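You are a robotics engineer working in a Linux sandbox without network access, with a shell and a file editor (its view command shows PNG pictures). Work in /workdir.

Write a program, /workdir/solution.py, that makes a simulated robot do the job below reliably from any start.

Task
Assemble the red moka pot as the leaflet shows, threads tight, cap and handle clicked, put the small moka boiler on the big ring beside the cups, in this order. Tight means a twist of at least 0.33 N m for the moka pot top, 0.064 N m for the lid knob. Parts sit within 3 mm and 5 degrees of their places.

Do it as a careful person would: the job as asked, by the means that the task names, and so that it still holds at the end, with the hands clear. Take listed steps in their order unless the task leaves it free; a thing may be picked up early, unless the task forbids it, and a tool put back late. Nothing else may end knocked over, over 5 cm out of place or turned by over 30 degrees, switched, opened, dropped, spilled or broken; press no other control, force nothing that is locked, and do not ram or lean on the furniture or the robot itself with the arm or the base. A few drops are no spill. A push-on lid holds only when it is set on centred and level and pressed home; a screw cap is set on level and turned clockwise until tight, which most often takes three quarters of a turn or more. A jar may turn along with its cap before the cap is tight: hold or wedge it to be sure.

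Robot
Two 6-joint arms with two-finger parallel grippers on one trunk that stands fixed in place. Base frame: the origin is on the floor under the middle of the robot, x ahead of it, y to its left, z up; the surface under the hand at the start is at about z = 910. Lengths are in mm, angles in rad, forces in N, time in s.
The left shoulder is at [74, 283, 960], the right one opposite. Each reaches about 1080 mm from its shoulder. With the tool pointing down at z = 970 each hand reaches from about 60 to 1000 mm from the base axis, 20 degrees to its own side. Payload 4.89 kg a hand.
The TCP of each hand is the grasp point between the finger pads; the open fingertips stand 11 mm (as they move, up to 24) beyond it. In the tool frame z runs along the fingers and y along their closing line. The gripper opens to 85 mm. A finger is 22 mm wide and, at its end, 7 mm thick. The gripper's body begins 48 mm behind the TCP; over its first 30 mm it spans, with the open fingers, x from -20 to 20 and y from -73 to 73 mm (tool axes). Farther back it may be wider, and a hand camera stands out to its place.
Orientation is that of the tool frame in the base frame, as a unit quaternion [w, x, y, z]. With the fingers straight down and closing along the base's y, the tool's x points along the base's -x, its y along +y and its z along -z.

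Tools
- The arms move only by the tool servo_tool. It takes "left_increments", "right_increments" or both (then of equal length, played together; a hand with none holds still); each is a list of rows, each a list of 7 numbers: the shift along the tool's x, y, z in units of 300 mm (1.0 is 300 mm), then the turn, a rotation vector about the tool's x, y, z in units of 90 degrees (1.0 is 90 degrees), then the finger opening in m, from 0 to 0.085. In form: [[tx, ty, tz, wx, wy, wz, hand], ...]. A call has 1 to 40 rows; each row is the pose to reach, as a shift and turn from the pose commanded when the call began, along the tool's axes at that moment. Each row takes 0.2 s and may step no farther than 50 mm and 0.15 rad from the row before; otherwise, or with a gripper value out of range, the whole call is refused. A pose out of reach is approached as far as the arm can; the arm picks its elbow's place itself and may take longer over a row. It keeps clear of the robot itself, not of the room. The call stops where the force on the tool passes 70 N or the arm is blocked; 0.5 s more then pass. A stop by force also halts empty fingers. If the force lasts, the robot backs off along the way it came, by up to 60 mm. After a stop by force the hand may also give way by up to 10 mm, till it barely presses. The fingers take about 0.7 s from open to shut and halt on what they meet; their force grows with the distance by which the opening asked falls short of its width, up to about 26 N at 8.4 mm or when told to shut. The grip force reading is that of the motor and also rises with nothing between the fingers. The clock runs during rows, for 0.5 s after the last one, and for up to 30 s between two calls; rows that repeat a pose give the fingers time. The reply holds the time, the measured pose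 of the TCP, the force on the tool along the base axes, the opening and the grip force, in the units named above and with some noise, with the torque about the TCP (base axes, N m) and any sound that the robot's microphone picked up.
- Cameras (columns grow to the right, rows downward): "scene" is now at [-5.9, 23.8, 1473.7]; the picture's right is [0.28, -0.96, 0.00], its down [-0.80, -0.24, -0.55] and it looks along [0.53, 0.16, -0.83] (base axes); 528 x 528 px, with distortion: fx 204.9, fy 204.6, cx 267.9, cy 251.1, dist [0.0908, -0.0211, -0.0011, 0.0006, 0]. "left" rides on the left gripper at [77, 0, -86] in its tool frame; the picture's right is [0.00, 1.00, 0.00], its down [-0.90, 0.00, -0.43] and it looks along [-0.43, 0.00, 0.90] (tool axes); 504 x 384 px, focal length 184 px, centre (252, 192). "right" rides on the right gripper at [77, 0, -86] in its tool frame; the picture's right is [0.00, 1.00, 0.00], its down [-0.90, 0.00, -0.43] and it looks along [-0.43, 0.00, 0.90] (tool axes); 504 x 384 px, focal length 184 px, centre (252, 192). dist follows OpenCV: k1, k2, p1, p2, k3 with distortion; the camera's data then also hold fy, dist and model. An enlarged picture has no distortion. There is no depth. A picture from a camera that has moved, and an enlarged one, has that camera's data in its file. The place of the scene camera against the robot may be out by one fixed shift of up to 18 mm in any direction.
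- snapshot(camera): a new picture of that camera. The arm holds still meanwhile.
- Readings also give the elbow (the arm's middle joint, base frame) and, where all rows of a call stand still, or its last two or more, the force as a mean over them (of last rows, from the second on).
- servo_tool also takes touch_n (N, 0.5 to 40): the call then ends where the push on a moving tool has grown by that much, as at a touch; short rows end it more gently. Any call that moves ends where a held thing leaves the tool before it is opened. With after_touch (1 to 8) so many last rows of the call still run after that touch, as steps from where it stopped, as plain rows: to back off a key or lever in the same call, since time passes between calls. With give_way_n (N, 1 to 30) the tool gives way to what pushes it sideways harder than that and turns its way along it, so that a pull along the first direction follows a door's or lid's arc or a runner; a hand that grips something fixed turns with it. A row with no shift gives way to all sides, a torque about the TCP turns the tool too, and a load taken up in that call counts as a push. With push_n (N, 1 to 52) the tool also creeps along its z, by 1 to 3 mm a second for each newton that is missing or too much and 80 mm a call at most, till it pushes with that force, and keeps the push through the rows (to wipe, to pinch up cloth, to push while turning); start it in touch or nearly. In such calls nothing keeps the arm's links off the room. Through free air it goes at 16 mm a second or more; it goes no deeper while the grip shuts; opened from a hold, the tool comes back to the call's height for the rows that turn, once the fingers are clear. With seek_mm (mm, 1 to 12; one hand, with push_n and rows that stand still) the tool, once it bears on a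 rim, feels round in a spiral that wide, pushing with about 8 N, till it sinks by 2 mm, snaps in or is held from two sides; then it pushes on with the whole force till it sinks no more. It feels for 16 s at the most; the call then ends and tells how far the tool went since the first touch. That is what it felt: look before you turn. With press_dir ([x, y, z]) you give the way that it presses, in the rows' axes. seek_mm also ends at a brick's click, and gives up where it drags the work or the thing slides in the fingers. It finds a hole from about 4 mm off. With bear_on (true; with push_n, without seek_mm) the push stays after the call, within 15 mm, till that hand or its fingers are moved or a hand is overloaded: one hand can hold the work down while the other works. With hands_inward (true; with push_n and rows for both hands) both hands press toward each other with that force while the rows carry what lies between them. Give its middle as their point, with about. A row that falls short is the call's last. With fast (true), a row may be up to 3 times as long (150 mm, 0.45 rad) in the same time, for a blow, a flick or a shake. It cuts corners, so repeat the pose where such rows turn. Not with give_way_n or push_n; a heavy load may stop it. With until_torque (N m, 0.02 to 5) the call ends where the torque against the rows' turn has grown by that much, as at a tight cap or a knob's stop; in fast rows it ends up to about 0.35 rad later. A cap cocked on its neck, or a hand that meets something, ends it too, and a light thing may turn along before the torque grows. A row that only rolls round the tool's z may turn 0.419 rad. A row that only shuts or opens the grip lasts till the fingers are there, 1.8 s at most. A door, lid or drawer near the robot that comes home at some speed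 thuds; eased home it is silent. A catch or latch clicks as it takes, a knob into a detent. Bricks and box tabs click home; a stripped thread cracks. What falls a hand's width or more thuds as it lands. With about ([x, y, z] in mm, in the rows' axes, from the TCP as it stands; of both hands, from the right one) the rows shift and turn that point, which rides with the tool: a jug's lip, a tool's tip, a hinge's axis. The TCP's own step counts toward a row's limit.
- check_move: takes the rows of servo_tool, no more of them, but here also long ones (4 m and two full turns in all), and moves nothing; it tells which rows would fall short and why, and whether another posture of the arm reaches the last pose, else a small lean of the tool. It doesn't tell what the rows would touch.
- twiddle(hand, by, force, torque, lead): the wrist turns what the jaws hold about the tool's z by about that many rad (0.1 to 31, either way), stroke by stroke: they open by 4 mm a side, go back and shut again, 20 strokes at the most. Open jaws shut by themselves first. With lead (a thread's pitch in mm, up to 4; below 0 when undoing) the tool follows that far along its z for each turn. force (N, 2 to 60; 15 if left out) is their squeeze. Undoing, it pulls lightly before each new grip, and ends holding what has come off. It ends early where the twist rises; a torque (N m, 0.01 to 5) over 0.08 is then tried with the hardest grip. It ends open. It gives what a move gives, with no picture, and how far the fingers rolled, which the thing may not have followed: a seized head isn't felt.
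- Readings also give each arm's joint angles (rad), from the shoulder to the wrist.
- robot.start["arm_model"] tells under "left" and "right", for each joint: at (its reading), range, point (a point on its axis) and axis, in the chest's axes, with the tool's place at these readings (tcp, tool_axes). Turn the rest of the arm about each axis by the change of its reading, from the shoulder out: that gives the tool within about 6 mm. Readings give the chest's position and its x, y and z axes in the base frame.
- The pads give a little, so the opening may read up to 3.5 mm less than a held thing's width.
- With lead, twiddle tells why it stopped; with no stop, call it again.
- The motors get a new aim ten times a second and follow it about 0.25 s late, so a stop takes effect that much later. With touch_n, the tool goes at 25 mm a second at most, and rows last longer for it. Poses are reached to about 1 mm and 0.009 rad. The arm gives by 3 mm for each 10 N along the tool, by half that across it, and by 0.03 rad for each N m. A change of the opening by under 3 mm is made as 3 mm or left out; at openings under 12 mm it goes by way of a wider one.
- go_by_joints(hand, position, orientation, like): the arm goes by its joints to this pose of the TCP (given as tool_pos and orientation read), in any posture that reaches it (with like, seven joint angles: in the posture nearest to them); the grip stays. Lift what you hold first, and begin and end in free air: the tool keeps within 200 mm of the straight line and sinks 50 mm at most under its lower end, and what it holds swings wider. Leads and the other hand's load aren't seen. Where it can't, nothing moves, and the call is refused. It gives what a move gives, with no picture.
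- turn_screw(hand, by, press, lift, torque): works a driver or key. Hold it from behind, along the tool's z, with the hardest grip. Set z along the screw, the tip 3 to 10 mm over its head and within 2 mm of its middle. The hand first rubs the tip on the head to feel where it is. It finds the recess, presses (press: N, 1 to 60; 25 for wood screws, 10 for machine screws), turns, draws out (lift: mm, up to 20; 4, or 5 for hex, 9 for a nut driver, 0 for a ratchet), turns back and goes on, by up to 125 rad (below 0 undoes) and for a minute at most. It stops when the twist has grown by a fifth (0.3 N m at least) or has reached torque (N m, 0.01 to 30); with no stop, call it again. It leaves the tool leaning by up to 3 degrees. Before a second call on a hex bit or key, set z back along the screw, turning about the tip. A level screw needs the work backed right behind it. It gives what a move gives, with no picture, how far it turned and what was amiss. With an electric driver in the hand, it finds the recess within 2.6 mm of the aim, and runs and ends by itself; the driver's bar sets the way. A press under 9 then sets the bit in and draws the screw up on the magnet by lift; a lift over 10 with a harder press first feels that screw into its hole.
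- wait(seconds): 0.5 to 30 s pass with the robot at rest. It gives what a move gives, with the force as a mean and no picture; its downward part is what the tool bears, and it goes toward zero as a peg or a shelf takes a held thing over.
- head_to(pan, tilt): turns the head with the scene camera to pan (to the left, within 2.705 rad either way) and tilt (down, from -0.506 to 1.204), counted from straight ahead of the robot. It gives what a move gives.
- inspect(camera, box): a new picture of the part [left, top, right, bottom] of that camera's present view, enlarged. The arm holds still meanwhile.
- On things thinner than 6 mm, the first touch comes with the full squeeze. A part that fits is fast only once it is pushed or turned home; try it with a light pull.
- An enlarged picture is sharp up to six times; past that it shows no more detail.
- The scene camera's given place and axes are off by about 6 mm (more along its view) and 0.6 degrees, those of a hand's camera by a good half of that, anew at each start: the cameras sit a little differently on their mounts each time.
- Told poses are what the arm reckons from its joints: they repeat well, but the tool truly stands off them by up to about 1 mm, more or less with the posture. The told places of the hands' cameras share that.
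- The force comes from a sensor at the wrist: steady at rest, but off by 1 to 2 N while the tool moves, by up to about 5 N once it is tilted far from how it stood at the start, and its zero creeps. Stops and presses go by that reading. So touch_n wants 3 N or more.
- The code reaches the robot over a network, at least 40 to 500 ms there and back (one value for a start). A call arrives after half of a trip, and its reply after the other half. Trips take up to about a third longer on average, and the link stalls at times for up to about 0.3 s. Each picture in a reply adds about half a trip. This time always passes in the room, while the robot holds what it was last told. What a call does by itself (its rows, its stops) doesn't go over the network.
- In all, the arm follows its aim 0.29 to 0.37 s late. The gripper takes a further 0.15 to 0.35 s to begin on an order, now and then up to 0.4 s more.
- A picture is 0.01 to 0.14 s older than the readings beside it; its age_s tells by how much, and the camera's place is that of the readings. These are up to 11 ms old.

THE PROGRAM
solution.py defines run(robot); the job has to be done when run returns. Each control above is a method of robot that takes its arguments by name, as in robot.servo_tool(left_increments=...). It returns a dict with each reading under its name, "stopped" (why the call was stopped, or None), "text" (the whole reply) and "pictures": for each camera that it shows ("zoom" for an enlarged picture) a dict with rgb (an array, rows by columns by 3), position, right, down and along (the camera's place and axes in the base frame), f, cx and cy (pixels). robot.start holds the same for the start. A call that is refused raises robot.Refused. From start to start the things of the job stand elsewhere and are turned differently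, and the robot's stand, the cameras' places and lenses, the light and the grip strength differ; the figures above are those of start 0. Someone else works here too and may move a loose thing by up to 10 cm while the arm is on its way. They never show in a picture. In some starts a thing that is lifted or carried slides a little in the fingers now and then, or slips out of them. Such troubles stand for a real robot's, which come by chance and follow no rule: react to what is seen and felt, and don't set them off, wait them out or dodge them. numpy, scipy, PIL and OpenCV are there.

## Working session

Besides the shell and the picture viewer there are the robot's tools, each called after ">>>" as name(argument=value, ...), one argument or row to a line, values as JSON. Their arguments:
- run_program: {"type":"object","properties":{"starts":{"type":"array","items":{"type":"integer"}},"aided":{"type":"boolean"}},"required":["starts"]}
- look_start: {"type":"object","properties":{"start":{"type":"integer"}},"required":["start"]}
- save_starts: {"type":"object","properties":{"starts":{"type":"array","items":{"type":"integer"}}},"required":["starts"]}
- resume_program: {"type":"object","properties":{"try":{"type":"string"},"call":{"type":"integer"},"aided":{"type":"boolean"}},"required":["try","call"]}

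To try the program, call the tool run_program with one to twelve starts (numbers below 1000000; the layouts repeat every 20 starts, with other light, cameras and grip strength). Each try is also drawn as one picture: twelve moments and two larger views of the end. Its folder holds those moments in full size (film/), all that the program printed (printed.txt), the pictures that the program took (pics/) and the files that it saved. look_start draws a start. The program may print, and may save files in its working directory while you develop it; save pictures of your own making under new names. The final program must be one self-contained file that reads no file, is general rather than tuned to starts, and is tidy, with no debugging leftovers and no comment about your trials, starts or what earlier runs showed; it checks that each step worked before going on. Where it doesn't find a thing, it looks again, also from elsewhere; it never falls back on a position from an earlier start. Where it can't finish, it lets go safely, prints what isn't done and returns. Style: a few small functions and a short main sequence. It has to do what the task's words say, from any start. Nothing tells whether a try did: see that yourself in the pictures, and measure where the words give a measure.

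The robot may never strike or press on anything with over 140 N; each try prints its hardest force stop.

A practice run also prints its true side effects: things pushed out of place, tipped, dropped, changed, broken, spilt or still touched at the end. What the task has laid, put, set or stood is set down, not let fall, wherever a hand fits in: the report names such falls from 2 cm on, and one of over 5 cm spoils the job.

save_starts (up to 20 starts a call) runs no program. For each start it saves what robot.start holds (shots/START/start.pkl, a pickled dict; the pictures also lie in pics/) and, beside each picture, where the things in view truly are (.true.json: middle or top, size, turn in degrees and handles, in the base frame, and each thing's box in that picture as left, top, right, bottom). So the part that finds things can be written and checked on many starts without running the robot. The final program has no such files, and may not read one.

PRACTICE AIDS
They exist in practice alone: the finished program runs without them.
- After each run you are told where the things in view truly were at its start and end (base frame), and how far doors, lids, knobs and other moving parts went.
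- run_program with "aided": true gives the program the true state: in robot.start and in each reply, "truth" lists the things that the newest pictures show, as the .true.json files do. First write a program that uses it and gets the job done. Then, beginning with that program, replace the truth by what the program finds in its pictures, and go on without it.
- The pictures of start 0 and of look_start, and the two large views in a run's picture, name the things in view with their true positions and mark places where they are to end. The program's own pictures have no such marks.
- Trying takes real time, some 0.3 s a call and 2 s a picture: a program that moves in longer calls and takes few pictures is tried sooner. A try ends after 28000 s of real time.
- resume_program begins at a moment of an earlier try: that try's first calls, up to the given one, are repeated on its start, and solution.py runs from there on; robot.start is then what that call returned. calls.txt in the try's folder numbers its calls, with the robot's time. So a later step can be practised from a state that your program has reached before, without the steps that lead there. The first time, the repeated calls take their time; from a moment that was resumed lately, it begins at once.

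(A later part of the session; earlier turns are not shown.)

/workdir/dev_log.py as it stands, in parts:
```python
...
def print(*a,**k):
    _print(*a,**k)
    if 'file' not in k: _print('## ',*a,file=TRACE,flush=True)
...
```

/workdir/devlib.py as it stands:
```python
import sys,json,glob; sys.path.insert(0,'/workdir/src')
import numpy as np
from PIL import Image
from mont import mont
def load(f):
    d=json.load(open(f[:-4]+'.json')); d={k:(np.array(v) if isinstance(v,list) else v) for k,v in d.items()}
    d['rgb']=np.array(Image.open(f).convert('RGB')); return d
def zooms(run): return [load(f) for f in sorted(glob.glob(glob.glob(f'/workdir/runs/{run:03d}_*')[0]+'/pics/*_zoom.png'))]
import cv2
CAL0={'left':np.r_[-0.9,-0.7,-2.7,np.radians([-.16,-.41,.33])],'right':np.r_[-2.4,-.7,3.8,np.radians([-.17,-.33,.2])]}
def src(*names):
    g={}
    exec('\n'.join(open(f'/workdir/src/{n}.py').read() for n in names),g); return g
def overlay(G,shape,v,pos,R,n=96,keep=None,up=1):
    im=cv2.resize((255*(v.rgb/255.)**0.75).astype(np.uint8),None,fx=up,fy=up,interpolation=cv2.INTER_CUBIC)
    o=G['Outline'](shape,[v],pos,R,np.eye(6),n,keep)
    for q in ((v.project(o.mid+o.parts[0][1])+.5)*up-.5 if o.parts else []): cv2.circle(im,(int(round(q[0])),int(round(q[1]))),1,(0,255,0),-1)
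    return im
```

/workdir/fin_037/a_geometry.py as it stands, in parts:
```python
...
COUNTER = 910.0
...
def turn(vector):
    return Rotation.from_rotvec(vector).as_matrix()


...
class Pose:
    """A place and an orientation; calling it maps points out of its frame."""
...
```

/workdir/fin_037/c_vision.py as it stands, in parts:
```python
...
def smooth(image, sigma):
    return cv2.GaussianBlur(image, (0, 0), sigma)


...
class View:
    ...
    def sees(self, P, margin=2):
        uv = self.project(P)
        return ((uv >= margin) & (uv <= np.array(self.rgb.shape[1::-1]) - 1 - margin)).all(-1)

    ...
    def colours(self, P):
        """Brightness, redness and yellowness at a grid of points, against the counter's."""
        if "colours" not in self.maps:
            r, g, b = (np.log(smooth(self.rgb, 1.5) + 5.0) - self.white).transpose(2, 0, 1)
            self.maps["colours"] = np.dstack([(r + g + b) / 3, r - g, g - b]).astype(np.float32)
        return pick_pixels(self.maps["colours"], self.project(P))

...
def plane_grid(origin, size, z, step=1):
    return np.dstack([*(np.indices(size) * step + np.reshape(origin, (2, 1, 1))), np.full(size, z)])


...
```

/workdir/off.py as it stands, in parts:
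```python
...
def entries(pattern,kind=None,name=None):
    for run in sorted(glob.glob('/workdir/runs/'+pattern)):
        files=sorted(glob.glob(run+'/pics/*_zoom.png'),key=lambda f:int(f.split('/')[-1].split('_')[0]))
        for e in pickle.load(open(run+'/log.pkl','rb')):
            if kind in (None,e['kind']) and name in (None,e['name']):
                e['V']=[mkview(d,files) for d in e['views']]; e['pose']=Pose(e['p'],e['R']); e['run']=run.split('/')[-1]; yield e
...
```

```bash
cd /workdir && ls runs | tail -12; cat runs/038_start4/printed.txt; grep -n "stopped\|force" runs/038_start4/trace.txt | head; python3 - <<'P'
import pickle,glob,numpy as np,math
for r in sorted(glob.glob('runs/03[78]_start*')):
    try:
        L=pickle.load(open(r+'/log.pkl','rb'))
    except Exception as e: print(r,e); continue
    s=[e for e in L if e['kind']=='survey'][0]
    p,R=s['found']['leaflet']
    t=[v for k,v in s['T'].items() if 'leaflet' in k]
    print(r,p.round(1),round(math.degrees(math.atan2(R[1,0],R[0,0])),1), t)
P
```

```text
035_start1
035_start2
035_start3
036_start1
037_start5
037_start6
037_start7
037_start8
038_start4
038_start5
038_start6
038_start8
Trouble: the cap has to be taken anew
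Trouble: stopped in row 8 (right hand): the force on the tool passed its limit at 97 N (the readings are from after the stop); the commanded pose is now the measured one
Trouble: stopped in row 8 (right hand): the force on the tool passed its limit at 79 N (the readings are from after the stop); the commanded pose is now the measured one
The moka pot is assembled and stands on the ring.
real 1476 cpu 357
120:86 177.2 l 14 touch_n=4 [471.2, 24.9, 988.2] F [0.1, 0.2, 1.5] T [-0.08, 0.05, 0.0] g 54.0 37.3 J6 0.56 stopped in row 14 (left hand): the force on the tool changed by as much as was asked; the commanded pose now lies on the row's line, as far along as t
166:117 217.9 l 14 touch_n=4 [473.9, 25.0, 992.2] F [0.5, 0.0, 1.0] T [0.0, 0.07, 0.02] g 42.0 36.7 J6 0.518 stopped in row 11 (left hand): the force on the tool changed by as much as was asked; the commanded pose now lies on the row's line, as far along as t
213:149 259.3 l 13 touch_n=4 [473.2, 26.3, 993.0] F [0.5, -0.4, 0.6] T [0.05, 0.09, 0.0] g 36.4 4.4 J6 0.524 stopped in row 9 (left hand): the force on the tool changed by as much as was asked; the commanded pose now lies on the row's line, as far along as th
259:180 299.1 l 9 touch_n=4 [474.0, 46.9, 993.7] F [0.6, -0.4, 1.0] T [0.0, 0.05, 0.02] g 11.2 34.4 J6 0.51 stopped in row 9 (left hand): the force on the tool changed by as much as was asked; the commanded pose now lies on the row's line, as far along as th
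304:210 338.6 l 10 touch_n=4 [473.1, 26.0, 994.4] F [0.2, -0.6, 1.0] T [0.09, 0.03, 0.01] g 52.8 35.5 J6 0.518 stopped in row 10 (left hand): the force on the tool changed by as much as was asked; the commanded pose now lies on the row's line, as far along as t
352:241 378.6 l 12 touch_n=4 [474.4, 25.2, 1038.7] F [0.1, 0.4, 0.6] T [-0.03, 0.03, 0.01] g 65.7 43.7 J6 0.532 stopped in row 9 (left hand): the force on the tool changed by as much as was asked; the commanded pose now lies on the row's line, as far along as th
373:256 399.7 l 8 touch_n=5 [474.4, 25.6, 1006.7] F [-0.5, 0.4, 0.8] T [0.01, -0.02, 0.02] g 72.8 0.2 J6 0.723 stopped in row 5 (left hand): the force on the tool changed by as much as was asked; the commanded pose now lies on the row's line, as far along as th
393:274 429.8 l 8 touch_n=5 [475.0, 25.3, 1005.1] F [-0.5, 0.8, 0.5] T [-0.06, -0.01, 0.03] g 72.4 1.6 J6 0.368 stopped in row 6 (left hand): the force on the tool changed by as much as was asked; the commanded pose now lies on the row's line, as far along as th
412:291 457.5 l 8 touch_n=5 [475.1, 24.9, 1003.4] F [0.0, 0.1, 0.7] T [-0.04, 0.05, 0.03] g 72.4 1.5 J6 0.703 stopped in row 6 (left hand): the force on the tool changed by as much as was asked; the commanded pose now lies on the row's line, as far along as th
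432:309 487.6 l 8 touch_n=5 [474.6, 25.2, 1001.2] F [-0.1, 0.0, 0.8] T [0.0, 0.02, 0.02] g 73.2 2.5 J6 0.349 stopped in row 6 (left hand): the force on the tool changed by as much as was asked; the commanded pose now lies on the row's line, as far along as th
runs/037_start5 [Errno 2] No such file or directory: 'runs/037_start5/log.pkl'
runs/037_start6 [ 380.7 -249.7  914.5] -8.1 [{'name': 'moka pot leaflet', 'centre': [447.0, -472.0, 1043.0], 'size': [420.0, 193.0, 265.0], 'yaw': -98.0, 'tilt': 0, 'foot_top_z': [910.0, 1175.0]}]
runs/037_start7 [ 427.1 -358.5  915.1] -5.1 [{'name': 'moka pot leaflet', 'centre': [504.0, -577.0, 1043.0], 'size': [420.0, 193.0, 265.0], 'yaw': -95.0, 'tilt': 0, 'foot_top_z': [910.0, 1175.0]}]
runs/037_start8 [ 638.6 -118.   908.4] -0.0 [{'name': 'moka pot leaflet', 'centre': [497.0, -618.0, 1043.0], 'size': [420.0, 193.0, 265.0], 'yaw': -98.0, 'tilt': 0, 'foot_top_z': [910.0, 1175.0]}]
runs/038_start4 [ 589.6 -118.5  909. ] -0.2 [{'name': 'moka pot leaflet', 'centre': [445.0, -589.0, 1043.0], 'size': [420.0, 193.0, 265.0], 'yaw': -98.0, 'tilt': 0, 'foot_top_z': [910.0, 1175.0]}]
runs/038_start5 [ 324.5 -355.6  913.7] -6.7 [{'name': 'moka pot leaflet', 'centre': [397.0, -575.0, 1043.0], 'size': [420.0, 193.0, 265.0], 'yaw': -97.0, 'tilt': 0, 'foot_top_z': [910.0, 1175.0]}]
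runs/038_start6 [ 380.9 -249.5  914.2] -8.2 [{'name': 'moka pot leaflet', 'centre': [447.0, -472.0, 1043.0], 'size': [420.0, 193.0, 265.0], 'yaw': -98.0, 'tilt': 0, 'foot_top_z': [910.0, 1175.0]}]
runs/038_start8 [ 650.7 -117.9  908.4] -0.1 [{'name': 'moka pot leaflet', 'centre': [497.0, -618.0, 1043.0], 'size': [420.0, 193.0, 265.0], 'yaw': -98.0, 'tilt': 0, 'foot_top_z': [910.0, 1175.0]}]
```

```bash
cd /workdir && cat off.py; cat mont.py; ls runs/038_start4/pics | head -30; ls runs/038_start4; python3 - <<'P'
from PIL import Image
import glob
fs=sorted(glob.glob('runs/038_start4/pics/*zoom*.png'))[:6]
print(fs)
ims=[Image.open(f) for f in fs]
w,h=ims[0].size
m=Image.new('RGB',(w*3,h*2))
for i,im in enumerate(ims): m.paste(im,((i%3)*w,(i//3)*h))
m.save('pics/m.png'); print(m.size)
P
```

```text
import glob,pickle,sys,json
from PIL import Image
from mont import mont
exec('\n'.join(open(f).read() for f in sorted(glob.glob('/workdir/fin/[a-y]_*.py'))))
np.set_printoptions(precision=2,suppress=True,linewidth=200)
BY={p.name:p for p in PARTS}
def mkview(d,files):
    v=View.__new__(View); v.eye,v.axes,v.f,v.centre,v.white=d['eye'],d['axes'],d['f'],d['centre'],d['white']
    v.hand=d['hand'] and (Pose(*d['hand'][:2]),d['hand'][2]); v.maps={}; v.rgb=np.array(Image.open(files[d['n']]).convert('RGB')); return v
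def entries(pattern,kind=None,name=None):
    for run in sorted(glob.glob('/workdir/runs/'+pattern)):
        files=sorted(glob.glob(run+'/pics/*_zoom.png'),key=lambda f:int(f.split('/')[-1].split('_')[0]))
        for e in pickle.load(open(run+'/log.pkl','rb')):
            if kind in (None,e['kind']) and name in (None,e['name']):
                e['V']=[mkview(d,files) for d in e['views']]; e['pose']=Pose(e['p'],e['R']); e['run']=run.split('/')[-1]; yield e
def overlay(shape,v,pose,tag='',n=80):
    im=(255*(v.rgb/255.)**0.75).astype(np.uint8); o=Outline(shape,[v],pose,count=n)
    for q in (v.project(o.pivot+o.seen[0][1]) if o.seen else []): cv2.circle(im,(int(round(q[0])),int(round(q[1]))),1,(0,255,0),-1)
    cv2.putText(im,tag,(5,22),0,.7,(255,255,0),2); return im
import sys
from PIL import Image
def mont(files,out,cols=2,scale=1.0):
    ims=[Image.open(f).convert('RGB') if isinstance(f,str) else Image.fromarray(f) for f in files]
    ims=[i.resize((int(i.width*scale),int(i.height*scale)),Image.LANCZOS) for i in ims]
    w=max(i.width for i in ims);h=max(i.height for i in ims)
    rows=(len(ims)+cols-1)//cols
    M=Image.new('RGB',(w*cols,h*rows))
    for k,i in enumerate(ims): M.paste(i,((k%cols)*w,(k//cols)*h))
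    M.save(out)
if __name__=='__main__':
    mont(sys.argv[4:],sys.argv[1],int(sys.argv[2]),float(sys.argv[3]))
000_left.json
000_left.png
000_right.json
000_right.png
000_scene.json
000_scene.png
006_zoom.json
006_zoom.png
008_zoom.json
008_zoom.png
011_zoom.json
011_zoom.png
013_zoom.json
013_zoom.png
016_zoom.json
016_zoom.png
018_zoom.json
018_zoom.png
021_zoom.json
021_zoom.png
023_zoom.json
023_zoom.png
026_zoom.json
026_zoom.png
028_zoom.json
028_zoom.png
030_zoom.json
030_zoom.png
033_zoom.json
033_zoom.png
calls.txt
film
film.png
log.pkl
pics
printed.txt
solution.py
state_cap.pkl
state_clear_hands.pkl
state_coffeepad.pkl
state_filterdisc.pkl
state_funnel.pkl
state_g.pkl
state_gasket.pkl
state_handle.pkl
state_knob.pkl
state_lid.pkl
state_sieve.pkl
state_top.pkl
trace.txt
['runs/038_start4/pics/006_zoom.png', 'runs/038_start4/pics/008_zoom.png', 'runs/038_start4/pics/011_zoom.png', 'runs/038_start4/pics/013_zoom.png', 'runs/038_start4/pics/016_zoom.png', 'runs/038_start4/pics/018_zoom.png']
(1512, 768)
```

View /workdir/pics/m.png

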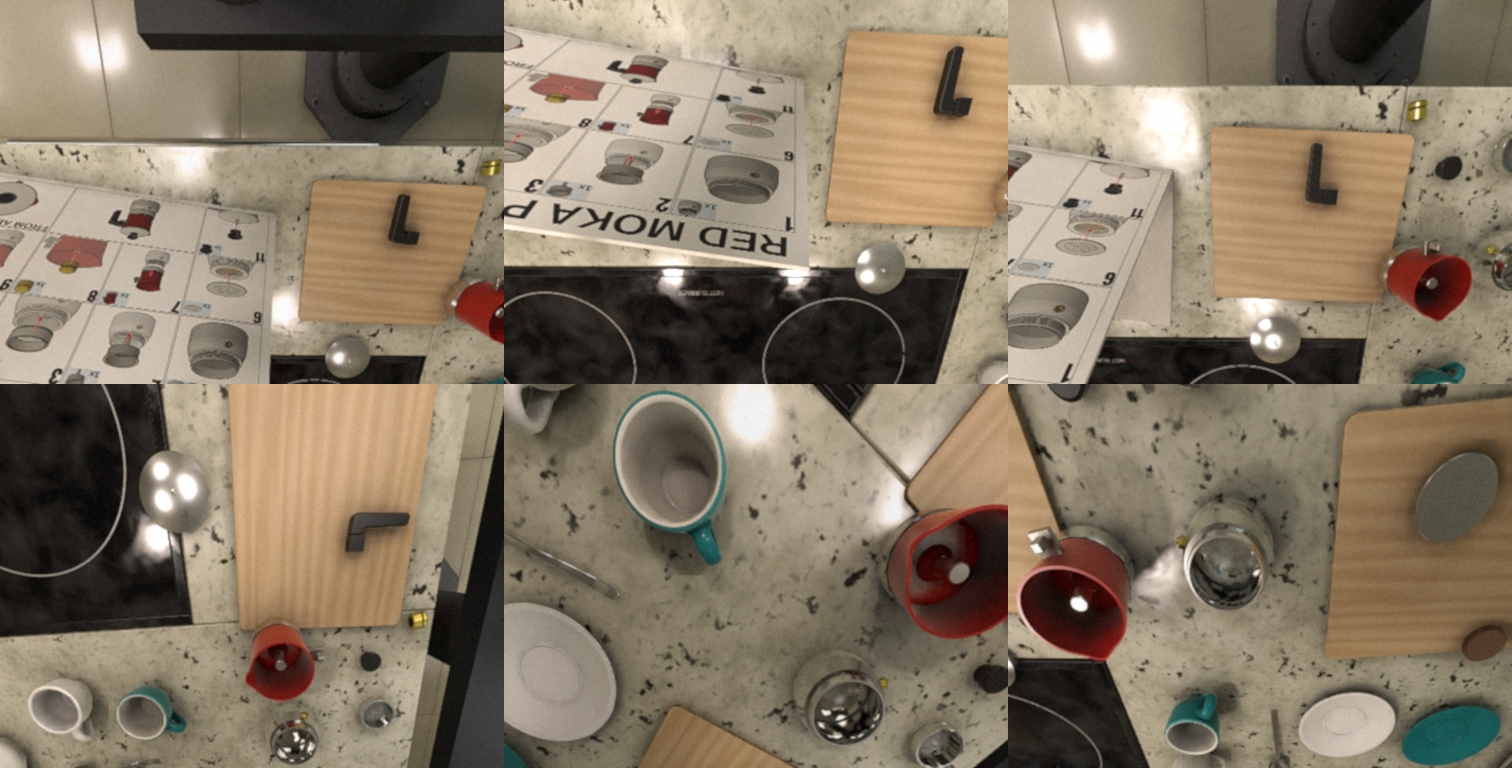

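```bash
cd /workdir && cat ds.py | head -40; cat t_map.py | head -30; ls runs; python3 - <<'P'
import glob
print(len(glob.glob('runs/*/log.pkl')), glob.glob('runs/*/log.pkl'))
P
```

```text
import glob,json,pickle,os
from devlib import *
def folder(s): return glob.glob(f'/workdir/runs/0[23][09]_start{s}')[-1] if s else '/workdir/runs/029_start0'
def pics(s): return [load(f) for f in sorted(glob.glob(folder(s)+'/pics/*_zoom.png'))]
def truth(s): return json.load(open(folder(s)+'/truth.json'))
NAMES=dict(boiler='small moka boiler',funnel='moka pot funnel',sieve='sieve insert',pad='coffee pad',gasket='rubber gasket',filter='filter disc',top='moka pot top',cap='splash cap',handle='moka pot handle',lid='moka pot lid',knob='lid knob')
def views(G,s):
    cal=pickle.load(open('/workdir/cal.pkl','rb'))[s]
    return [G['View'](p,cal[i>=8][0]) for i,p in enumerate(pics(s))]
from off import *
import time
ims=[]
for e in list(entries('031_start[35]','survey')):
    V=e['V']; sc=Scene(); t=time.time(); sc.map_surfaces(V); print(time.time()-t)
    g=plane_grid(sc.ORIGIN,(600,1120),912,1.5); best=np.full(g.shape[:2],1e9); im=np.zeros(g.shape,np.uint8)
    for v in V:
        d=np.linalg.norm((g-v.eye)[...,:2],axis=-1); m=v.sees(g,5)&(d<best); best[m]=d[m]
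        im[m]=cv2.remap(v.rgb,v.project(g).astype(np.float32),None,cv2.INTER_LINEAR)[m]
    m=np.dstack([sc.clutter*255,(sc.floor>912)*200,sc.clutter*0]).astype(np.uint8)
    ims.append(np.hstack([im[::-1,::-1],np.vstack([m[::-1,::-1],m*0])]))
Image.fromarray(np.vstack(ims)).save('pics/map.png')
002_start1
003_start0
004_start13
005_start13
006_start0
007_start0
008_start0
009_start0
010_start0
011_start0
012_start0
013_start0
014_start0
015_start0
016_start0
017_start0
018_start0
019_start0
020_start0
021_start0
022_start0
023_start0
024_start0
025_start0
026_start0
027_start0
028_start0
029_start0
029_start1
029_start2
029_start3
029_start4
029_start5
029_start6
029_start7
029_start8
029_start9
030_start10
030_start11
030_start12
030_start13
030_start14
030_start15
030_start16
030_start17
030_start18
030_start19
031_start10
031_start12
031_start13
031_start14
031_start16
031_start3
031_start5
031_start8
032_start0
033_start0
034_start0
035_start0
035_start1
035_start2
035_start3
036_start1
037_start5
037_start6
037_start7
037_start8
038_start4
038_start5
038_start6
038_start8
20 ['runs/035_start2/log.pkl', 'runs/038_start6/log.pkl', 'runs/031_start12/log.pkl', 'runs/035_start0/log.pkl', 'runs/031_start5/log.pkl', 'runs/031_start10/log.pkl', 'runs/038_start4/log.pkl', 'runs/038_start8/log.pkl', 'runs/035_start1/log.pkl', 'runs/035_start3/log.pkl', 'runs/031_start16/log.pkl', 'runs/037_start6/log.pkl', 'runs/037_start8/log.pkl', 'runs/031_start13/log.pkl', 'runs/031_start14/log.pkl', 'runs/038_start5/log.pkl', 'runs/033_start0/log.pkl', 'runs/037_start7/log.pkl', 'runs/031_start3/log.pkl', 'runs/031_start8/log.pkl']
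```

```bash
cd /workdir && export OMP_NUM_THREADS=1 OPENBLAS_NUM_THREADS=1 && cat > t_leaf.py <<'P'
from off import *
import time
def agreement(views, grid):
    total, squares, count = 0, 0, 0
    for view in views:
        grey, seen = view.colours(grid)[..., 0], view.sees(grid, 10)
        pattern = grey - smooth(grey, 3)
        pattern *= seen / np.sqrt(smooth(pattern ** 2, 3) + 1e-6)
        total, squares, count = total + pattern, squares + pattern ** 2, count + seen
    return smooth(total ** 2 - squares, 3) / (smooth(squares * (count - 1), 3) + 0.1)
def find_leaflet(views):
    page = plane_grid((20, -300), (55, 140), 0, 4) @ turn(Y * -math.pi / 3).T
    poses = [Pose((x, -400, COUNTER), turn(Z * yaw)) for x in range(250, 620, 8) for yaw in np.arange(-0.3, 0.31, 0.05)]
    sc=[agreement(views, pose(page)).mean() for pose in poses]
    pose = poses[np.argmax(sc)]
    prof = agreement(views, pose(page)).mean(0)
    return pose, sc, prof, page
ims=[]
for e in entries('03*','survey'):
    V=[v for v in e['V'] if v.eye[1]<-200 and v.eye[0]<520]
    t=time.time(); pose,sc,prof,page=find_leaflet(V)
    T=[v for k,v in e['T'].items() if 'leaflet' in k]
    k=np.cumsum(prof-0.2).argmax(); corner=pose(page[0,k]*Y)
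    tc=None
    if T:
        T=T[0]; tc=np.array(T['centre'])+turn(Z*math.radians(T['yaw']+90))@np.array([-96.5,210,-133])
    print(e['run'],len(V),corner.round(),round(math.degrees(math.atan2(pose.R[1,0],pose.R[0,0]))),'true',tc if tc is None else tc.round(),T and T['yaw']+90,np.sort(sc)[[-1,-5,-20,-100]].round(3),round(time.time()-t,1))
    print('    ',' '.join(f'{x:.1f}' for x in prof[::5]))
P
python3 t_leaf.py
```

```text
Traceback (most recent call last):
  File "/workdir/t_leaf.py", line 19, in <module>
    for e in entries('03*','survey'):
             ~~~~~~~^^^^^^^^^^^^^^^^
  File "/workdir/off.py", line 13, in entries
    for e in pickle.load(open(run+'/log.pkl','rb')):
                         ~~~~^^^^^^^^^^^^^^^^^^^^^
FileNotFoundError: [Errno 2] No such file or directory: '/workdir/runs/030_start10/log.pkl'
```

```bash
cd /workdir && export OMP_NUM_THREADS=1 OPENBLAS_NUM_THREADS=1 && sed -i "s#^        files=sorted(glob.glob(run+'/pics#        if not glob.glob(run+'/log.pkl'): continue\n        files=sorted(glob.glob(run+'/pics#" off.py && python3 t_leaf.py
```

```text
031_start10 1 [ 161. -687.  910.] -17 true [ 477. -320.  910.] -8.0 [0. 0. 0. 0.] 0.7
     0.0 0.0 0.0 0.0 0.0 0.0 0.0 0.0 0.0 0.0 0.0 0.0 0.0 0.0 0.0 0.0 0.0 0.0 0.0 0.0 0.0 0.0 0.0 0.0 0.0 0.0 0.0 0.0
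031_start12 1 [ 161. -687.  910.] -17 true [ 447. -353.  910.] -10.0 [0. 0. 0. 0.] 0.8
     0.0 0.0 0.0 0.0 0.0 0.0 0.0 0.0 0.0 0.0 0.0 0.0 0.0 0.0 0.0 0.0 0.0 0.0 0.0 0.0 0.0 0.0 0.0 0.0 0.0 0.0 0.0 0.0
031_start13 1 [ 161. -687.  910.] -17 true [ 532. -240.  910.] -8.0 [0. 0. 0. 0.] 0.7
     0.0 0.0 0.0 0.0 0.0 0.0 0.0 0.0 0.0 0.0 0.0 0.0 0.0 0.0 0.0 0.0 0.0 0.0 0.0 0.0 0.0 0.0 0.0 0.0 0.0 0.0 0.0 0.0
031_start14 1 [ 161. -687.  910.] -17 true [ 540. -413.  910.] -9.0 [0. 0. 0. 0.] 0.7
     0.0 0.0 0.0 0.0 0.0 0.0 0.0 0.0 0.0 0.0 0.0 0.0 0.0 0.0 0.0 0.0 0.0 0.0 0.0 0.0 0.0 0.0 0.0 0.0 0.0 0.0 0.0 0.0
031_start16 1 [ 161. -687.  910.] -17 true [ 332. -391.  910.] -6.0 [0. 0. 0. 0.] 0.7
     0.0 0.0 0.0 0.0 0.0 0.0 0.0 0.0 0.0 0.0 0.0 0.0 0.0 0.0 0.0 0.0 0.0 0.0 0.0 0.0 0.0 0.0 0.0 0.0 0.0 0.0 0.0 0.0
031_start3 1 [ 161. -687.  910.] -17 true [ 393. -314.  910.] -9.0 [0. 0. 0. 0.] 0.7
     0.0 0.0 0.0 0.0 0.0 0.0 0.0 0.0 0.0 0.0 0.0 0.0 0.0 0.0 0.0 0.0 0.0 0.0 0.0 0.0 0.0 0.0 0.0 0.0 0.0 0.0 0.0 0.0
031_start5 1 [ 161. -687.  910.] -17 true [ 327. -355.  910.] -7.0 [0. 0. 0. 0.] 0.7
     0.0 0.0 0.0 0.0 0.0 0.0 0.0 0.0 0.0 0.0 0.0 0.0 0.0 0.0 0.0 0.0 0.0 0.0 0.0 0.0 0.0 0.0 0.0 0.0 0.0 0.0 0.0 0.0
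031_start8 1 [ 161. -687.  910.] -17 true [ 431. -397.  910.] -8.0 [0. 0. 0. 0.] 1.0
     0.0 0.0 0.0 0.0 0.0 0.0 0.0 0.0 0.0 0.0 0.0 0.0 0.0 0.0 0.0 0.0 0.0 0.0 0.0 0.0 0.0 0.0 0.0 0.0 0.0 0.0 0.0 0.0
033_start0 3 [ 376. -254.  910.] -9 true [ 375. -281.  910.] -8.0 [0.55 0.28 0.15 0.04] 2.2
     0.0 0.0 0.1 0.3 0.4 0.6 0.7 0.8 0.9 0.9 0.9 0.9 0.9 0.9 0.9 0.9 0.9 0.9 0.9 0.8 0.8 0.7 0.4 0.1 -0.0 -0.1 -0.1 -0.1
033_start0 3 [ 376. -254.  910.] -9 true [ 375. -281.  910.] -8.0 [0.55 0.28 0.15 0.04] 1.9
     0.0 0.0 0.1 0.3 0.4 0.6 0.7 0.8 0.9 0.9 0.9 0.9 0.9 0.9 0.9 0.9 0.9 0.9 0.9 0.8 0.8 0.7 0.4 0.1 -0.0 -0.1 -0.1 -0.1
033_start0 0 [ 161. -687.  910.] -17 true [ 375. -281.  910.] -8.0 [0. 0. 0. 0.] 0.1
     0.0
035_start0 3 [ 376. -258.  910.] -9 true [ 375. -281.  910.] -8.0 [0.55 0.28 0.15 0.04] 1.7
     0.0 0.0 0.1 0.3 0.4 0.6 0.7 0.8 0.9 0.9 0.9 0.9 0.9 0.9 0.9 0.9 0.9 0.9 0.9 0.8 0.8 0.7 0.4 0.1 -0.0 -0.1 -0.1 -0.1
035_start0 0 [ 161. -687.  910.] -17 true [ 375. -281.  910.] -8.0 [0. 0. 0. 0.] 0.1
     0.0
035_start0 3 [ 376. -258.  910.] -9 true [ 375. -281.  910.] -8.0 [0.47 0.21 0.12 0.04] 1.7
     0.0 0.0 0.0 0.0 0.0 0.2 0.4 0.6 0.8 0.8 0.8 0.9 0.9 0.9 0.9 0.9 0.9 0.9 0.8 0.8 0.7 0.6 0.3 0.0 0.0 -0.0 -0.1 -0.1
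035_start0 0 [ 161. -687.  910.] -17 true [ 375. -281.  910.] -8.0 [0. 0. 0. 0.] 0.1
     0.0
035_start0 3 [ 376. -258.  910.] -9 true [ 375. -281.  910.] -8.0 [0.58 0.33 0.19 0.05] 2.4
     0.0 0.1 0.2 0.4 0.5 0.7 0.8 0.8 0.8 0.9 0.9 0.9 1.0 1.0 1.0 0.9 0.9 0.9 0.9 0.9 0.9 0.7 0.3 0.1 0.0 -0.1 -0.1 -0.0
035_start0 3 [ 376. -258.  910.] -9 true [ 375. -281.  910.] -8.0 [0.55 0.28 0.15 0.04] 1.8
     0.0 0.0 0.1 0.3 0.4 0.5 0.7 0.8 0.8 0.9 0.9 0.9 1.0 1.0 1.0 0.9 0.9 0.9 0.9 0.8 0.8 0.6 0.3 0.1 -0.0 -0.1 -0.1 -0.1
035_start0 3 [ 376. -254.  910.] -9 true [ 375. -281.  910.] -8.0 [0.58 0.33 0.19 0.05] 2.8
     0.0 0.0 0.2 0.3 0.4 0.6 0.7 0.8 0.9 0.9 0.9 0.9 1.0 1.0 1.0 0.9 0.9 0.9 0.9 0.9 0.9 0.7 0.3 0.2 0.1 -0.0 -0.0 0.0
035_start0 3 [ 376. -258.  910.] -9 true [ 375. -281.  910.] -8.0 [0.5  0.25 0.14 0.04] 2.6
     0.0 0.0 0.0 0.0 0.0 0.2 0.5 0.7 0.8 0.9 0.9 0.9 0.9 0.9 0.9 0.9 0.9 0.9 0.9 0.8 0.8 0.7 0.3 0.0 0.0 -0.0 -0.0 -0.1
035_start0 3 [ 376. -258.  910.] -9 true [ 375. -281.  910.] -8.0 [0.54 0.31 0.17 0.05] 2.1
     0.0 0.0 0.0 0.2 0.3 0.5 0.7 0.8 0.9 0.9 0.9 0.9 0.9 0.9 0.9 0.9 0.9 0.9 0.9 0.9 0.9 0.8 0.3 0.1 0.0 -0.1 -0.1 -0.1
035_start0 3 [ 376. -258.  910.] -9 true [ 375. -281.  910.] -8.0 [0.46 0.19 0.12 0.04] 1.9
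     0.0 0.0 0.0 0.0 0.0 0.1 0.3 0.5 0.6 0.7 0.8 0.9 0.9 0.9 0.9 0.9 0.9 0.9 0.9 0.8 0.8 0.7 0.3 0.1 0.0 -0.0 -0.0 -0.0
035_start0 3 [ 376. -258.  910.] -9 true [ 375. -281.  910.] -8.0 [0.47 0.2  0.14 0.04] 1.9
     0.0 0.0 0.0 0.0 0.2 0.3 0.4 0.5 0.7 0.8 0.9 0.9 0.9 1.0 1.0 0.9 0.9 0.9 0.8 0.8 0.8 0.6 0.3 0.1 -0.0 -0.0 -0.1 -0.1
035_start1 3 [ 370. -396.  910.] -3 true [ 375. -417.  910.] -5.0 [0.37 0.24 0.13 0.05] 2.3
     0.0 0.1 0.2 0.3 0.4 0.6 0.7 0.8 0.8 0.9 0.9 0.9 0.9 0.9 0.8 0.4 0.1 0.0 0.0 0.0 0.1 0.1 0.2 0.2 0.1 0.0 -0.0 -0.0
035_start1 0 [ 161. -687.  910.] -17 true [ 375. -417.  910.] -5.0 [0. 0. 0. 0.] 0.1
     0.0
035_start1 3 [ 370. -404.  910.] -3 true [ 375. -417.  910.] -5.0 [0.3  0.22 0.1  0.04] 2.2
     -0.1 -0.1 0.0 0.1 0.3 0.3 0.5 0.6 0.7 0.8 0.9 0.9 0.9 0.9 0.7 0.2 0.0 -0.0 -0.0 0.1 0.2 0.1 0.1 0.2 0.1 -0.0 -0.1 -0.0
035_start1 3 [ 370. -396.  910.] -3 true [ 375. -417.  910.] -5.0 [0.38 0.28 0.15 0.05] 1.7
     0.0 0.0 0.1 0.3 0.4 0.6 0.7 0.8 0.8 0.8 0.9 0.9 0.9 0.9 0.8 0.4 0.1 0.0 0.1 0.1 0.2 0.1 0.2 0.2 0.2 0.1 0.1 0.1
035_start1 4 [ 370. -400.  910.] -3 true [ 375. -417.  910.] -5.0 [0.37 0.27 0.13 0.04] 3.2
     0.0 0.0 0.2 0.4 0.5 0.6 0.7 0.8 0.8 0.9 0.9 0.9 0.9 0.9 0.7 0.2 0.1 0.0 0.0 0.1 0.2 0.1 0.1 0.1 0.1 0.0 0.0 0.0
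035_start1 3 [ 370. -400.  910.] -3 true [ 375. -417.  910.] -5.0 [0.37 0.27 0.14 0.04] 2.4
     -0.0 0.0 0.2 0.3 0.5 0.6 0.7 0.8 0.8 0.9 0.9 0.9 0.9 0.9 0.8 0.2 0.1 0.0 0.0 0.0 0.1 0.1 0.2 0.2 0.1 0.0 0.0 -0.0
035_start1 3 [ 378. -400.  910.] -6 true [ 375. -417.  910.] -5.0 [0.36 0.24 0.12 0.05] 2.7
     0.0 0.1 0.3 0.5 0.7 0.8 0.8 0.8 0.7 0.7 0.7 0.7 0.7 0.7 0.7 0.3 0.0 0.1 0.1 0.1 0.1 0.1 0.1 0.2 0.1 0.0 0.1 0.1
035_start1 3 [ 370. -396.  910.] -3 true [ 375. -417.  910.] -5.0 [0.39 0.29 0.16 0.05] 2.7
     0.0 0.1 0.1 0.3 0.4 0.6 0.7 0.8 0.8 0.8 0.9 0.9 0.9 0.9 0.8 0.4 0.1 0.0 0.1 0.1 0.2 0.2 0.2 0.2 0.2 0.1 0.1 0.1
035_start1 3 [ 378. -396.  910.] -6 true [ 375. -417.  910.] -5.0 [0.32 0.22 0.1  0.05] 2.2
     0.0 0.0 0.2 0.4 0.6 0.7 0.7 0.7 0.7 0.6 0.6 0.5 0.6 0.6 0.7 0.3 0.1 0.0 -0.0 -0.1 0.1 0.1 0.1 0.2 0.1 -0.0 0.1 0.1
035_start2 3 [ 396. -271.  910.] -11 true [ 388. -292.  910.] -10.0 [0.47 0.28 0.17 0.05] 1.8
     0.0 0.0 0.1 0.1 0.2 0.3 0.5 0.7 0.7 0.8 0.8 0.9 0.9 0.9 0.9 0.9 0.9 0.9 0.8 0.8 0.7 0.4 0.1 -0.0 -0.1 -0.1 0.0 -0.0
035_start2 0 [ 161. -687.  910.] -17 true [ 388. -292.  910.] -10.0 [0. 0. 0. 0.] 0.1
     0.0
035_start2 3 [ 393. -286.  910.] -11 true [ 388. -292.  910.] -10.0 [0.43 0.25 0.15 0.04] 1.8
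     0.0 0.0 0.0 0.1 0.1 0.2 0.4 0.6 0.7 0.8 0.9 0.9 0.9 1.0 0.9 0.9 0.8 0.7 0.6 0.6 0.4 0.2 0.1 0.0 -0.0 0.0 0.0 -0.0
035_start2 3 [ 398. -263.  910.] -11 true [ 388. -292.  910.] -10.0 [0.51 0.34 0.2  0.06] 1.6
     0.0 0.0 0.1 0.1 0.2 0.4 0.6 0.7 0.8 0.8 0.9 0.9 0.9 0.9 0.9 0.9 0.9 0.9 0.8 0.8 0.7 0.5 0.2 0.1 -0.0 0.0 0.1 0.0
035_start2 4 [ 394. -282.  910.] -11 true [ 388. -292.  910.] -10.0 [0.48 0.26 0.18 0.05] 2.2
     0.1 0.1 0.1 0.3 0.3 0.4 0.6 0.7 0.8 0.8 0.9 0.9 1.0 1.0 0.9 0.9 0.9 0.8 0.8 0.7 0.5 0.2 0.0 -0.0 -0.1 -0.1 -0.0 -0.1
035_start2 3 [ 395. -275.  910.] -11 true [ 388. -292.  910.] -10.0 [0.49 0.29 0.18 0.06] 1.8
     0.1 0.1 0.1 0.3 0.3 0.4 0.6 0.7 0.8 0.8 0.9 0.9 1.0 1.0 0.9 0.9 0.9 0.8 0.8 0.7 0.6 0.3 0.1 -0.0 -0.1 -0.1 -0.0 -0.1
035_start2 3 [ 396. -271.  910.] -11 true [ 388. -292.  910.] -10.0 [0.46 0.27 0.17 0.05] 1.7
     0.0 0.0 0.0 0.1 0.2 0.3 0.5 0.7 0.7 0.8 0.9 0.9 0.9 1.0 0.9 0.9 0.9 0.8 0.8 0.7 0.6 0.3 0.1 0.0 -0.0 -0.0 0.0 -0.0
035_start2 3 [ 398. -263.  910.] -11 true [ 388. -292.  910.] -10.0 [0.52 0.33 0.2  0.07] 1.7
     0.0 0.0 0.1 0.2 0.3 0.4 0.6 0.7 0.8 0.8 0.9 0.9 0.9 0.9 0.9 0.9 0.9 0.9 0.8 0.8 0.7 0.5 0.2 0.1 -0.0 0.0 0.1 0.0
035_start2 3 [ 390. -266.  910.] -9 true [ 388. -292.  910.] -10.0 [0.43 0.24 0.14 0.04] 1.6
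     0.0 0.0 0.1 0.1 0.1 0.1 0.3 0.4 0.5 0.6 0.7 0.8 0.8 0.9 0.9 0.9 0.9 1.0 0.9 0.9 0.8 0.4 0.2 0.1 -0.0 -0.0 -0.0 -0.0
035_start3 3 [ 395. -289.  910.] -9 true [ 393. -314.  910.] -9.0 [0.43 0.28 0.18 0.06] 1.6
     0.0 0.1 0.1 0.2 0.3 0.4 0.5 0.5 0.6 0.7 0.8 0.8 0.8 0.8 0.8 0.8 0.8 0.8 0.8 0.7 0.4 0.1 -0.0 0.0 0.2 0.2 0.1 0.0
035_start3 0 [ 161. -687.  910.] -17 true [ 393. -314.  910.] -9.0 [0. 0. 0. 0.] 0.1
     0.0
035_start3 3 [ 395. -289.  910.] -9 true [ 393. -314.  910.] -9.0 [0.35 0.22 0.14 0.05] 1.7
     0.0 0.0 0.0 0.0 0.2 0.4 0.4 0.4 0.5 0.6 0.7 0.7 0.7 0.8 0.7 0.7 0.7 0.7 0.8 0.7 0.4 0.1 -0.0 -0.1 -0.1 -0.2 -0.1 -0.1
035_start3 3 [ 394. -297.  910.] -9 true [ 393. -314.  910.] -9.0 [0.46 0.33 0.2  0.06] 1.7
     0.0 0.0 0.1 0.2 0.3 0.5 0.6 0.7 0.7 0.8 0.8 0.8 0.8 0.8 0.8 0.8 0.8 0.9 0.9 0.7 0.3 0.1 -0.0 0.0 0.1 0.1 0.0 0.0
035_start3 4 [ 394. -297.  910.] -9 true [ 393. -314.  910.] -9.0 [0.45 0.3  0.17 0.06] 2.4
     0.1 0.2 0.3 0.3 0.4 0.6 0.6 0.7 0.7 0.7 0.8 0.8 0.8 0.8 0.8 0.8 0.8 0.8 0.8 0.7 0.4 0.0 -0.0 -0.1 -0.1 -0.1 -0.1 0.0
035_start3 3 [ 394. -293.  910.] -9 true [ 393. -314.  910.] -9.0 [0.48 0.32 0.19 0.06] 2.3
     0.1 0.1 0.2 0.3 0.4 0.6 0.7 0.7 0.7 0.8 0.8 0.8 0.8 0.8 0.8 0.8 0.8 0.9 0.9 0.7 0.4 0.1 -0.0 -0.0 0.0 -0.0 0.0 0.1
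035_start3 3 [ 394. -293.  910.] -9 true [ 393. -314.  910.] -9.0 [0.41 0.27 0.17 0.05] 1.7
     0.0 0.1 0.1 0.2 0.4 0.5 0.5 0.5 0.6 0.7 0.7 0.8 0.8 0.8 0.7 0.7 0.8 0.8 0.8 0.7 0.3 0.1 -0.0 -0.1 -0.0 -0.1 -0.1 0.1
035_start3 3 [ 394. -293.  910.] -9 true [ 393. -314.  910.] -9.0 [0.45 0.32 0.2  0.06] 1.8
     0.0 0.0 0.1 0.2 0.3 0.5 0.6 0.7 0.7 0.7 0.8 0.8 0.8 0.8 0.8 0.8 0.8 0.8 0.8 0.7 0.3 0.1 -0.0 -0.0 0.1 0.1 0.0 0.1
035_start3 3 [ 400. -290.  910.] -11 true [ 393. -314.  910.] -9.0 [0.35 0.22 0.15 0.05] 1.7
     0.0 0.0 -0.0 0.0 0.0 0.1 0.3 0.4 0.6 0.8 0.9 0.9 0.9 0.9 0.8 0.7 0.5 0.5 0.4 0.4 0.3 0.1 0.0 -0.0 0.1 0.0 -0.1 -0.0
037_start6 3 [ 379. -234.  910.] -9 true [ 381. -251.  910.] -8.0 [0.51 0.33 0.17 0.06] 2.2
     -0.0 0.0 0.1 0.2 0.3 0.4 0.4 0.4 0.5 0.6 0.7 0.7 0.8 0.8 0.8 0.9 0.9 0.8 0.9 0.9 0.9 0.9 0.8 0.4 0.1 -0.0 -0.0 -0.0
037_start6 0 [ 161. -687.  910.] -17 true [ 381. -251.  910.] -8.0 [0. 0. 0. 0.] 0.1
     0.0
037_start6 3 [ 379. -234.  910.] -9 true [ 381. -251.  910.] -8.0 [0.41 0.29 0.15 0.04] 2.2
     0.0 0.0 0.0 0.0 0.1 0.2 0.3 0.3 0.3 0.5 0.6 0.6 0.7 0.7 0.7 0.8 0.8 0.8 0.8 0.8 0.8 0.9 0.8 0.4 0.1 -0.0 -0.1 -0.1
037_start6 3 [ 379. -234.  910.] -9 true [ 381. -251.  910.] -8.0 [0.42 0.31 0.17 0.06] 2.2
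     0.0 0.0 0.0 0.1 0.2 0.2 0.3 0.3 0.3 0.5 0.6 0.7 0.7 0.7 0.7 0.8 0.8 0.8 0.8 0.8 0.8 0.8 0.7 0.3 0.1 -0.0 -0.0 0.0
037_start7 3 [ 421. -348.  910.] -3 true [ 426. -359.  910.] -5.0 [0.44 0.36 0.2  0.06] 1.8
     0.1 0.1 0.2 0.4 0.6 0.7 0.7 0.8 0.8 0.8 0.8 0.8 0.9 0.9 0.9 0.9 0.8 0.5 0.1 -0.0 0.0 0.1 0.2 0.2 0.1 0.1 0.0 -0.0
037_start7 0 [ 161. -687.  910.] -17 true [ 426. -359.  910.] -5.0 [0. 0. 0. 0.] 0.1
     0.0
037_start7 3 [ 424. -340.  910.] -6 true [ 426. -359.  910.] -5.0 [0.44 0.36 0.2  0.07] 1.8
     0.1 0.2 0.3 0.5 0.7 0.7 0.7 0.7 0.7 0.7 0.7 0.7 0.8 0.8 0.8 0.8 0.8 0.6 0.2 0.1 0.1 -0.0 0.0 0.1 0.2 0.2 0.1 0.0
037_start8 3 [ 430. -372.  910.] -9 true [ 431. -397.  910.] -8.0 [0.41 0.31 0.19 0.05] 1.9
     0.0 0.2 0.3 0.4 0.6 0.8 0.8 0.8 0.8 0.8 0.8 0.9 0.9 0.9 0.9 0.8 0.4 0.1 0.0 0.1 0.1 0.0 0.1 0.1 0.0 0.0 -0.0 -0.0
038_start4 3 [ 377. -356.  910.] -9 true [ 379. -368.  910.] -8.0 [0.42 0.29 0.17 0.06] 2.7
     0.0 0.1 0.2 0.3 0.4 0.6 0.7 0.8 0.8 0.9 0.9 0.9 0.9 0.9 0.9 0.9 0.8 0.3 0.0 -0.0 -0.1 -0.1 -0.0 -0.0 0.0 0.2 0.1 0.1
038_start5 3 [ 320. -336.  910.] -6 true [ 327. -355.  910.] -7.0 [0.34 0.2  0.12 0.06] 1.8
     0.0 0.0 0.0 0.0 0.1 0.3 0.5 0.6 0.6 0.8 0.8 0.8 0.7 0.7 0.6 0.5 0.5 0.5 0.3 0.1 0.1 0.1 0.2 0.1 0.1 0.2 0.2 0.2
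038_start6 3 [ 379. -234.  910.] -9 true [ 381. -251.  910.] -8.0 [0.47 0.36 0.18 0.06] 1.9
     -0.0 0.0 0.1 0.2 0.3 0.3 0.4 0.4 0.4 0.6 0.6 0.7 0.7 0.8 0.7 0.8 0.8 0.8 0.8 0.8 0.8 0.8 0.8 0.4 0.1 -0.0 -0.0 -0.0
038_start8 3 [ 430. -372.  910.] -9 true [ 431. -397.  910.] -8.0 [0.41 0.32 0.19 0.05] 2.5
     0.0 0.2 0.2 0.4 0.6 0.8 0.8 0.8 0.8 0.8 0.8 0.8 0.9 0.9 0.9 0.8 0.4 0.1 0.0 0.1 0.1 0.0 0.1 0.1 0.0 0.0 0.0 -0.0
```

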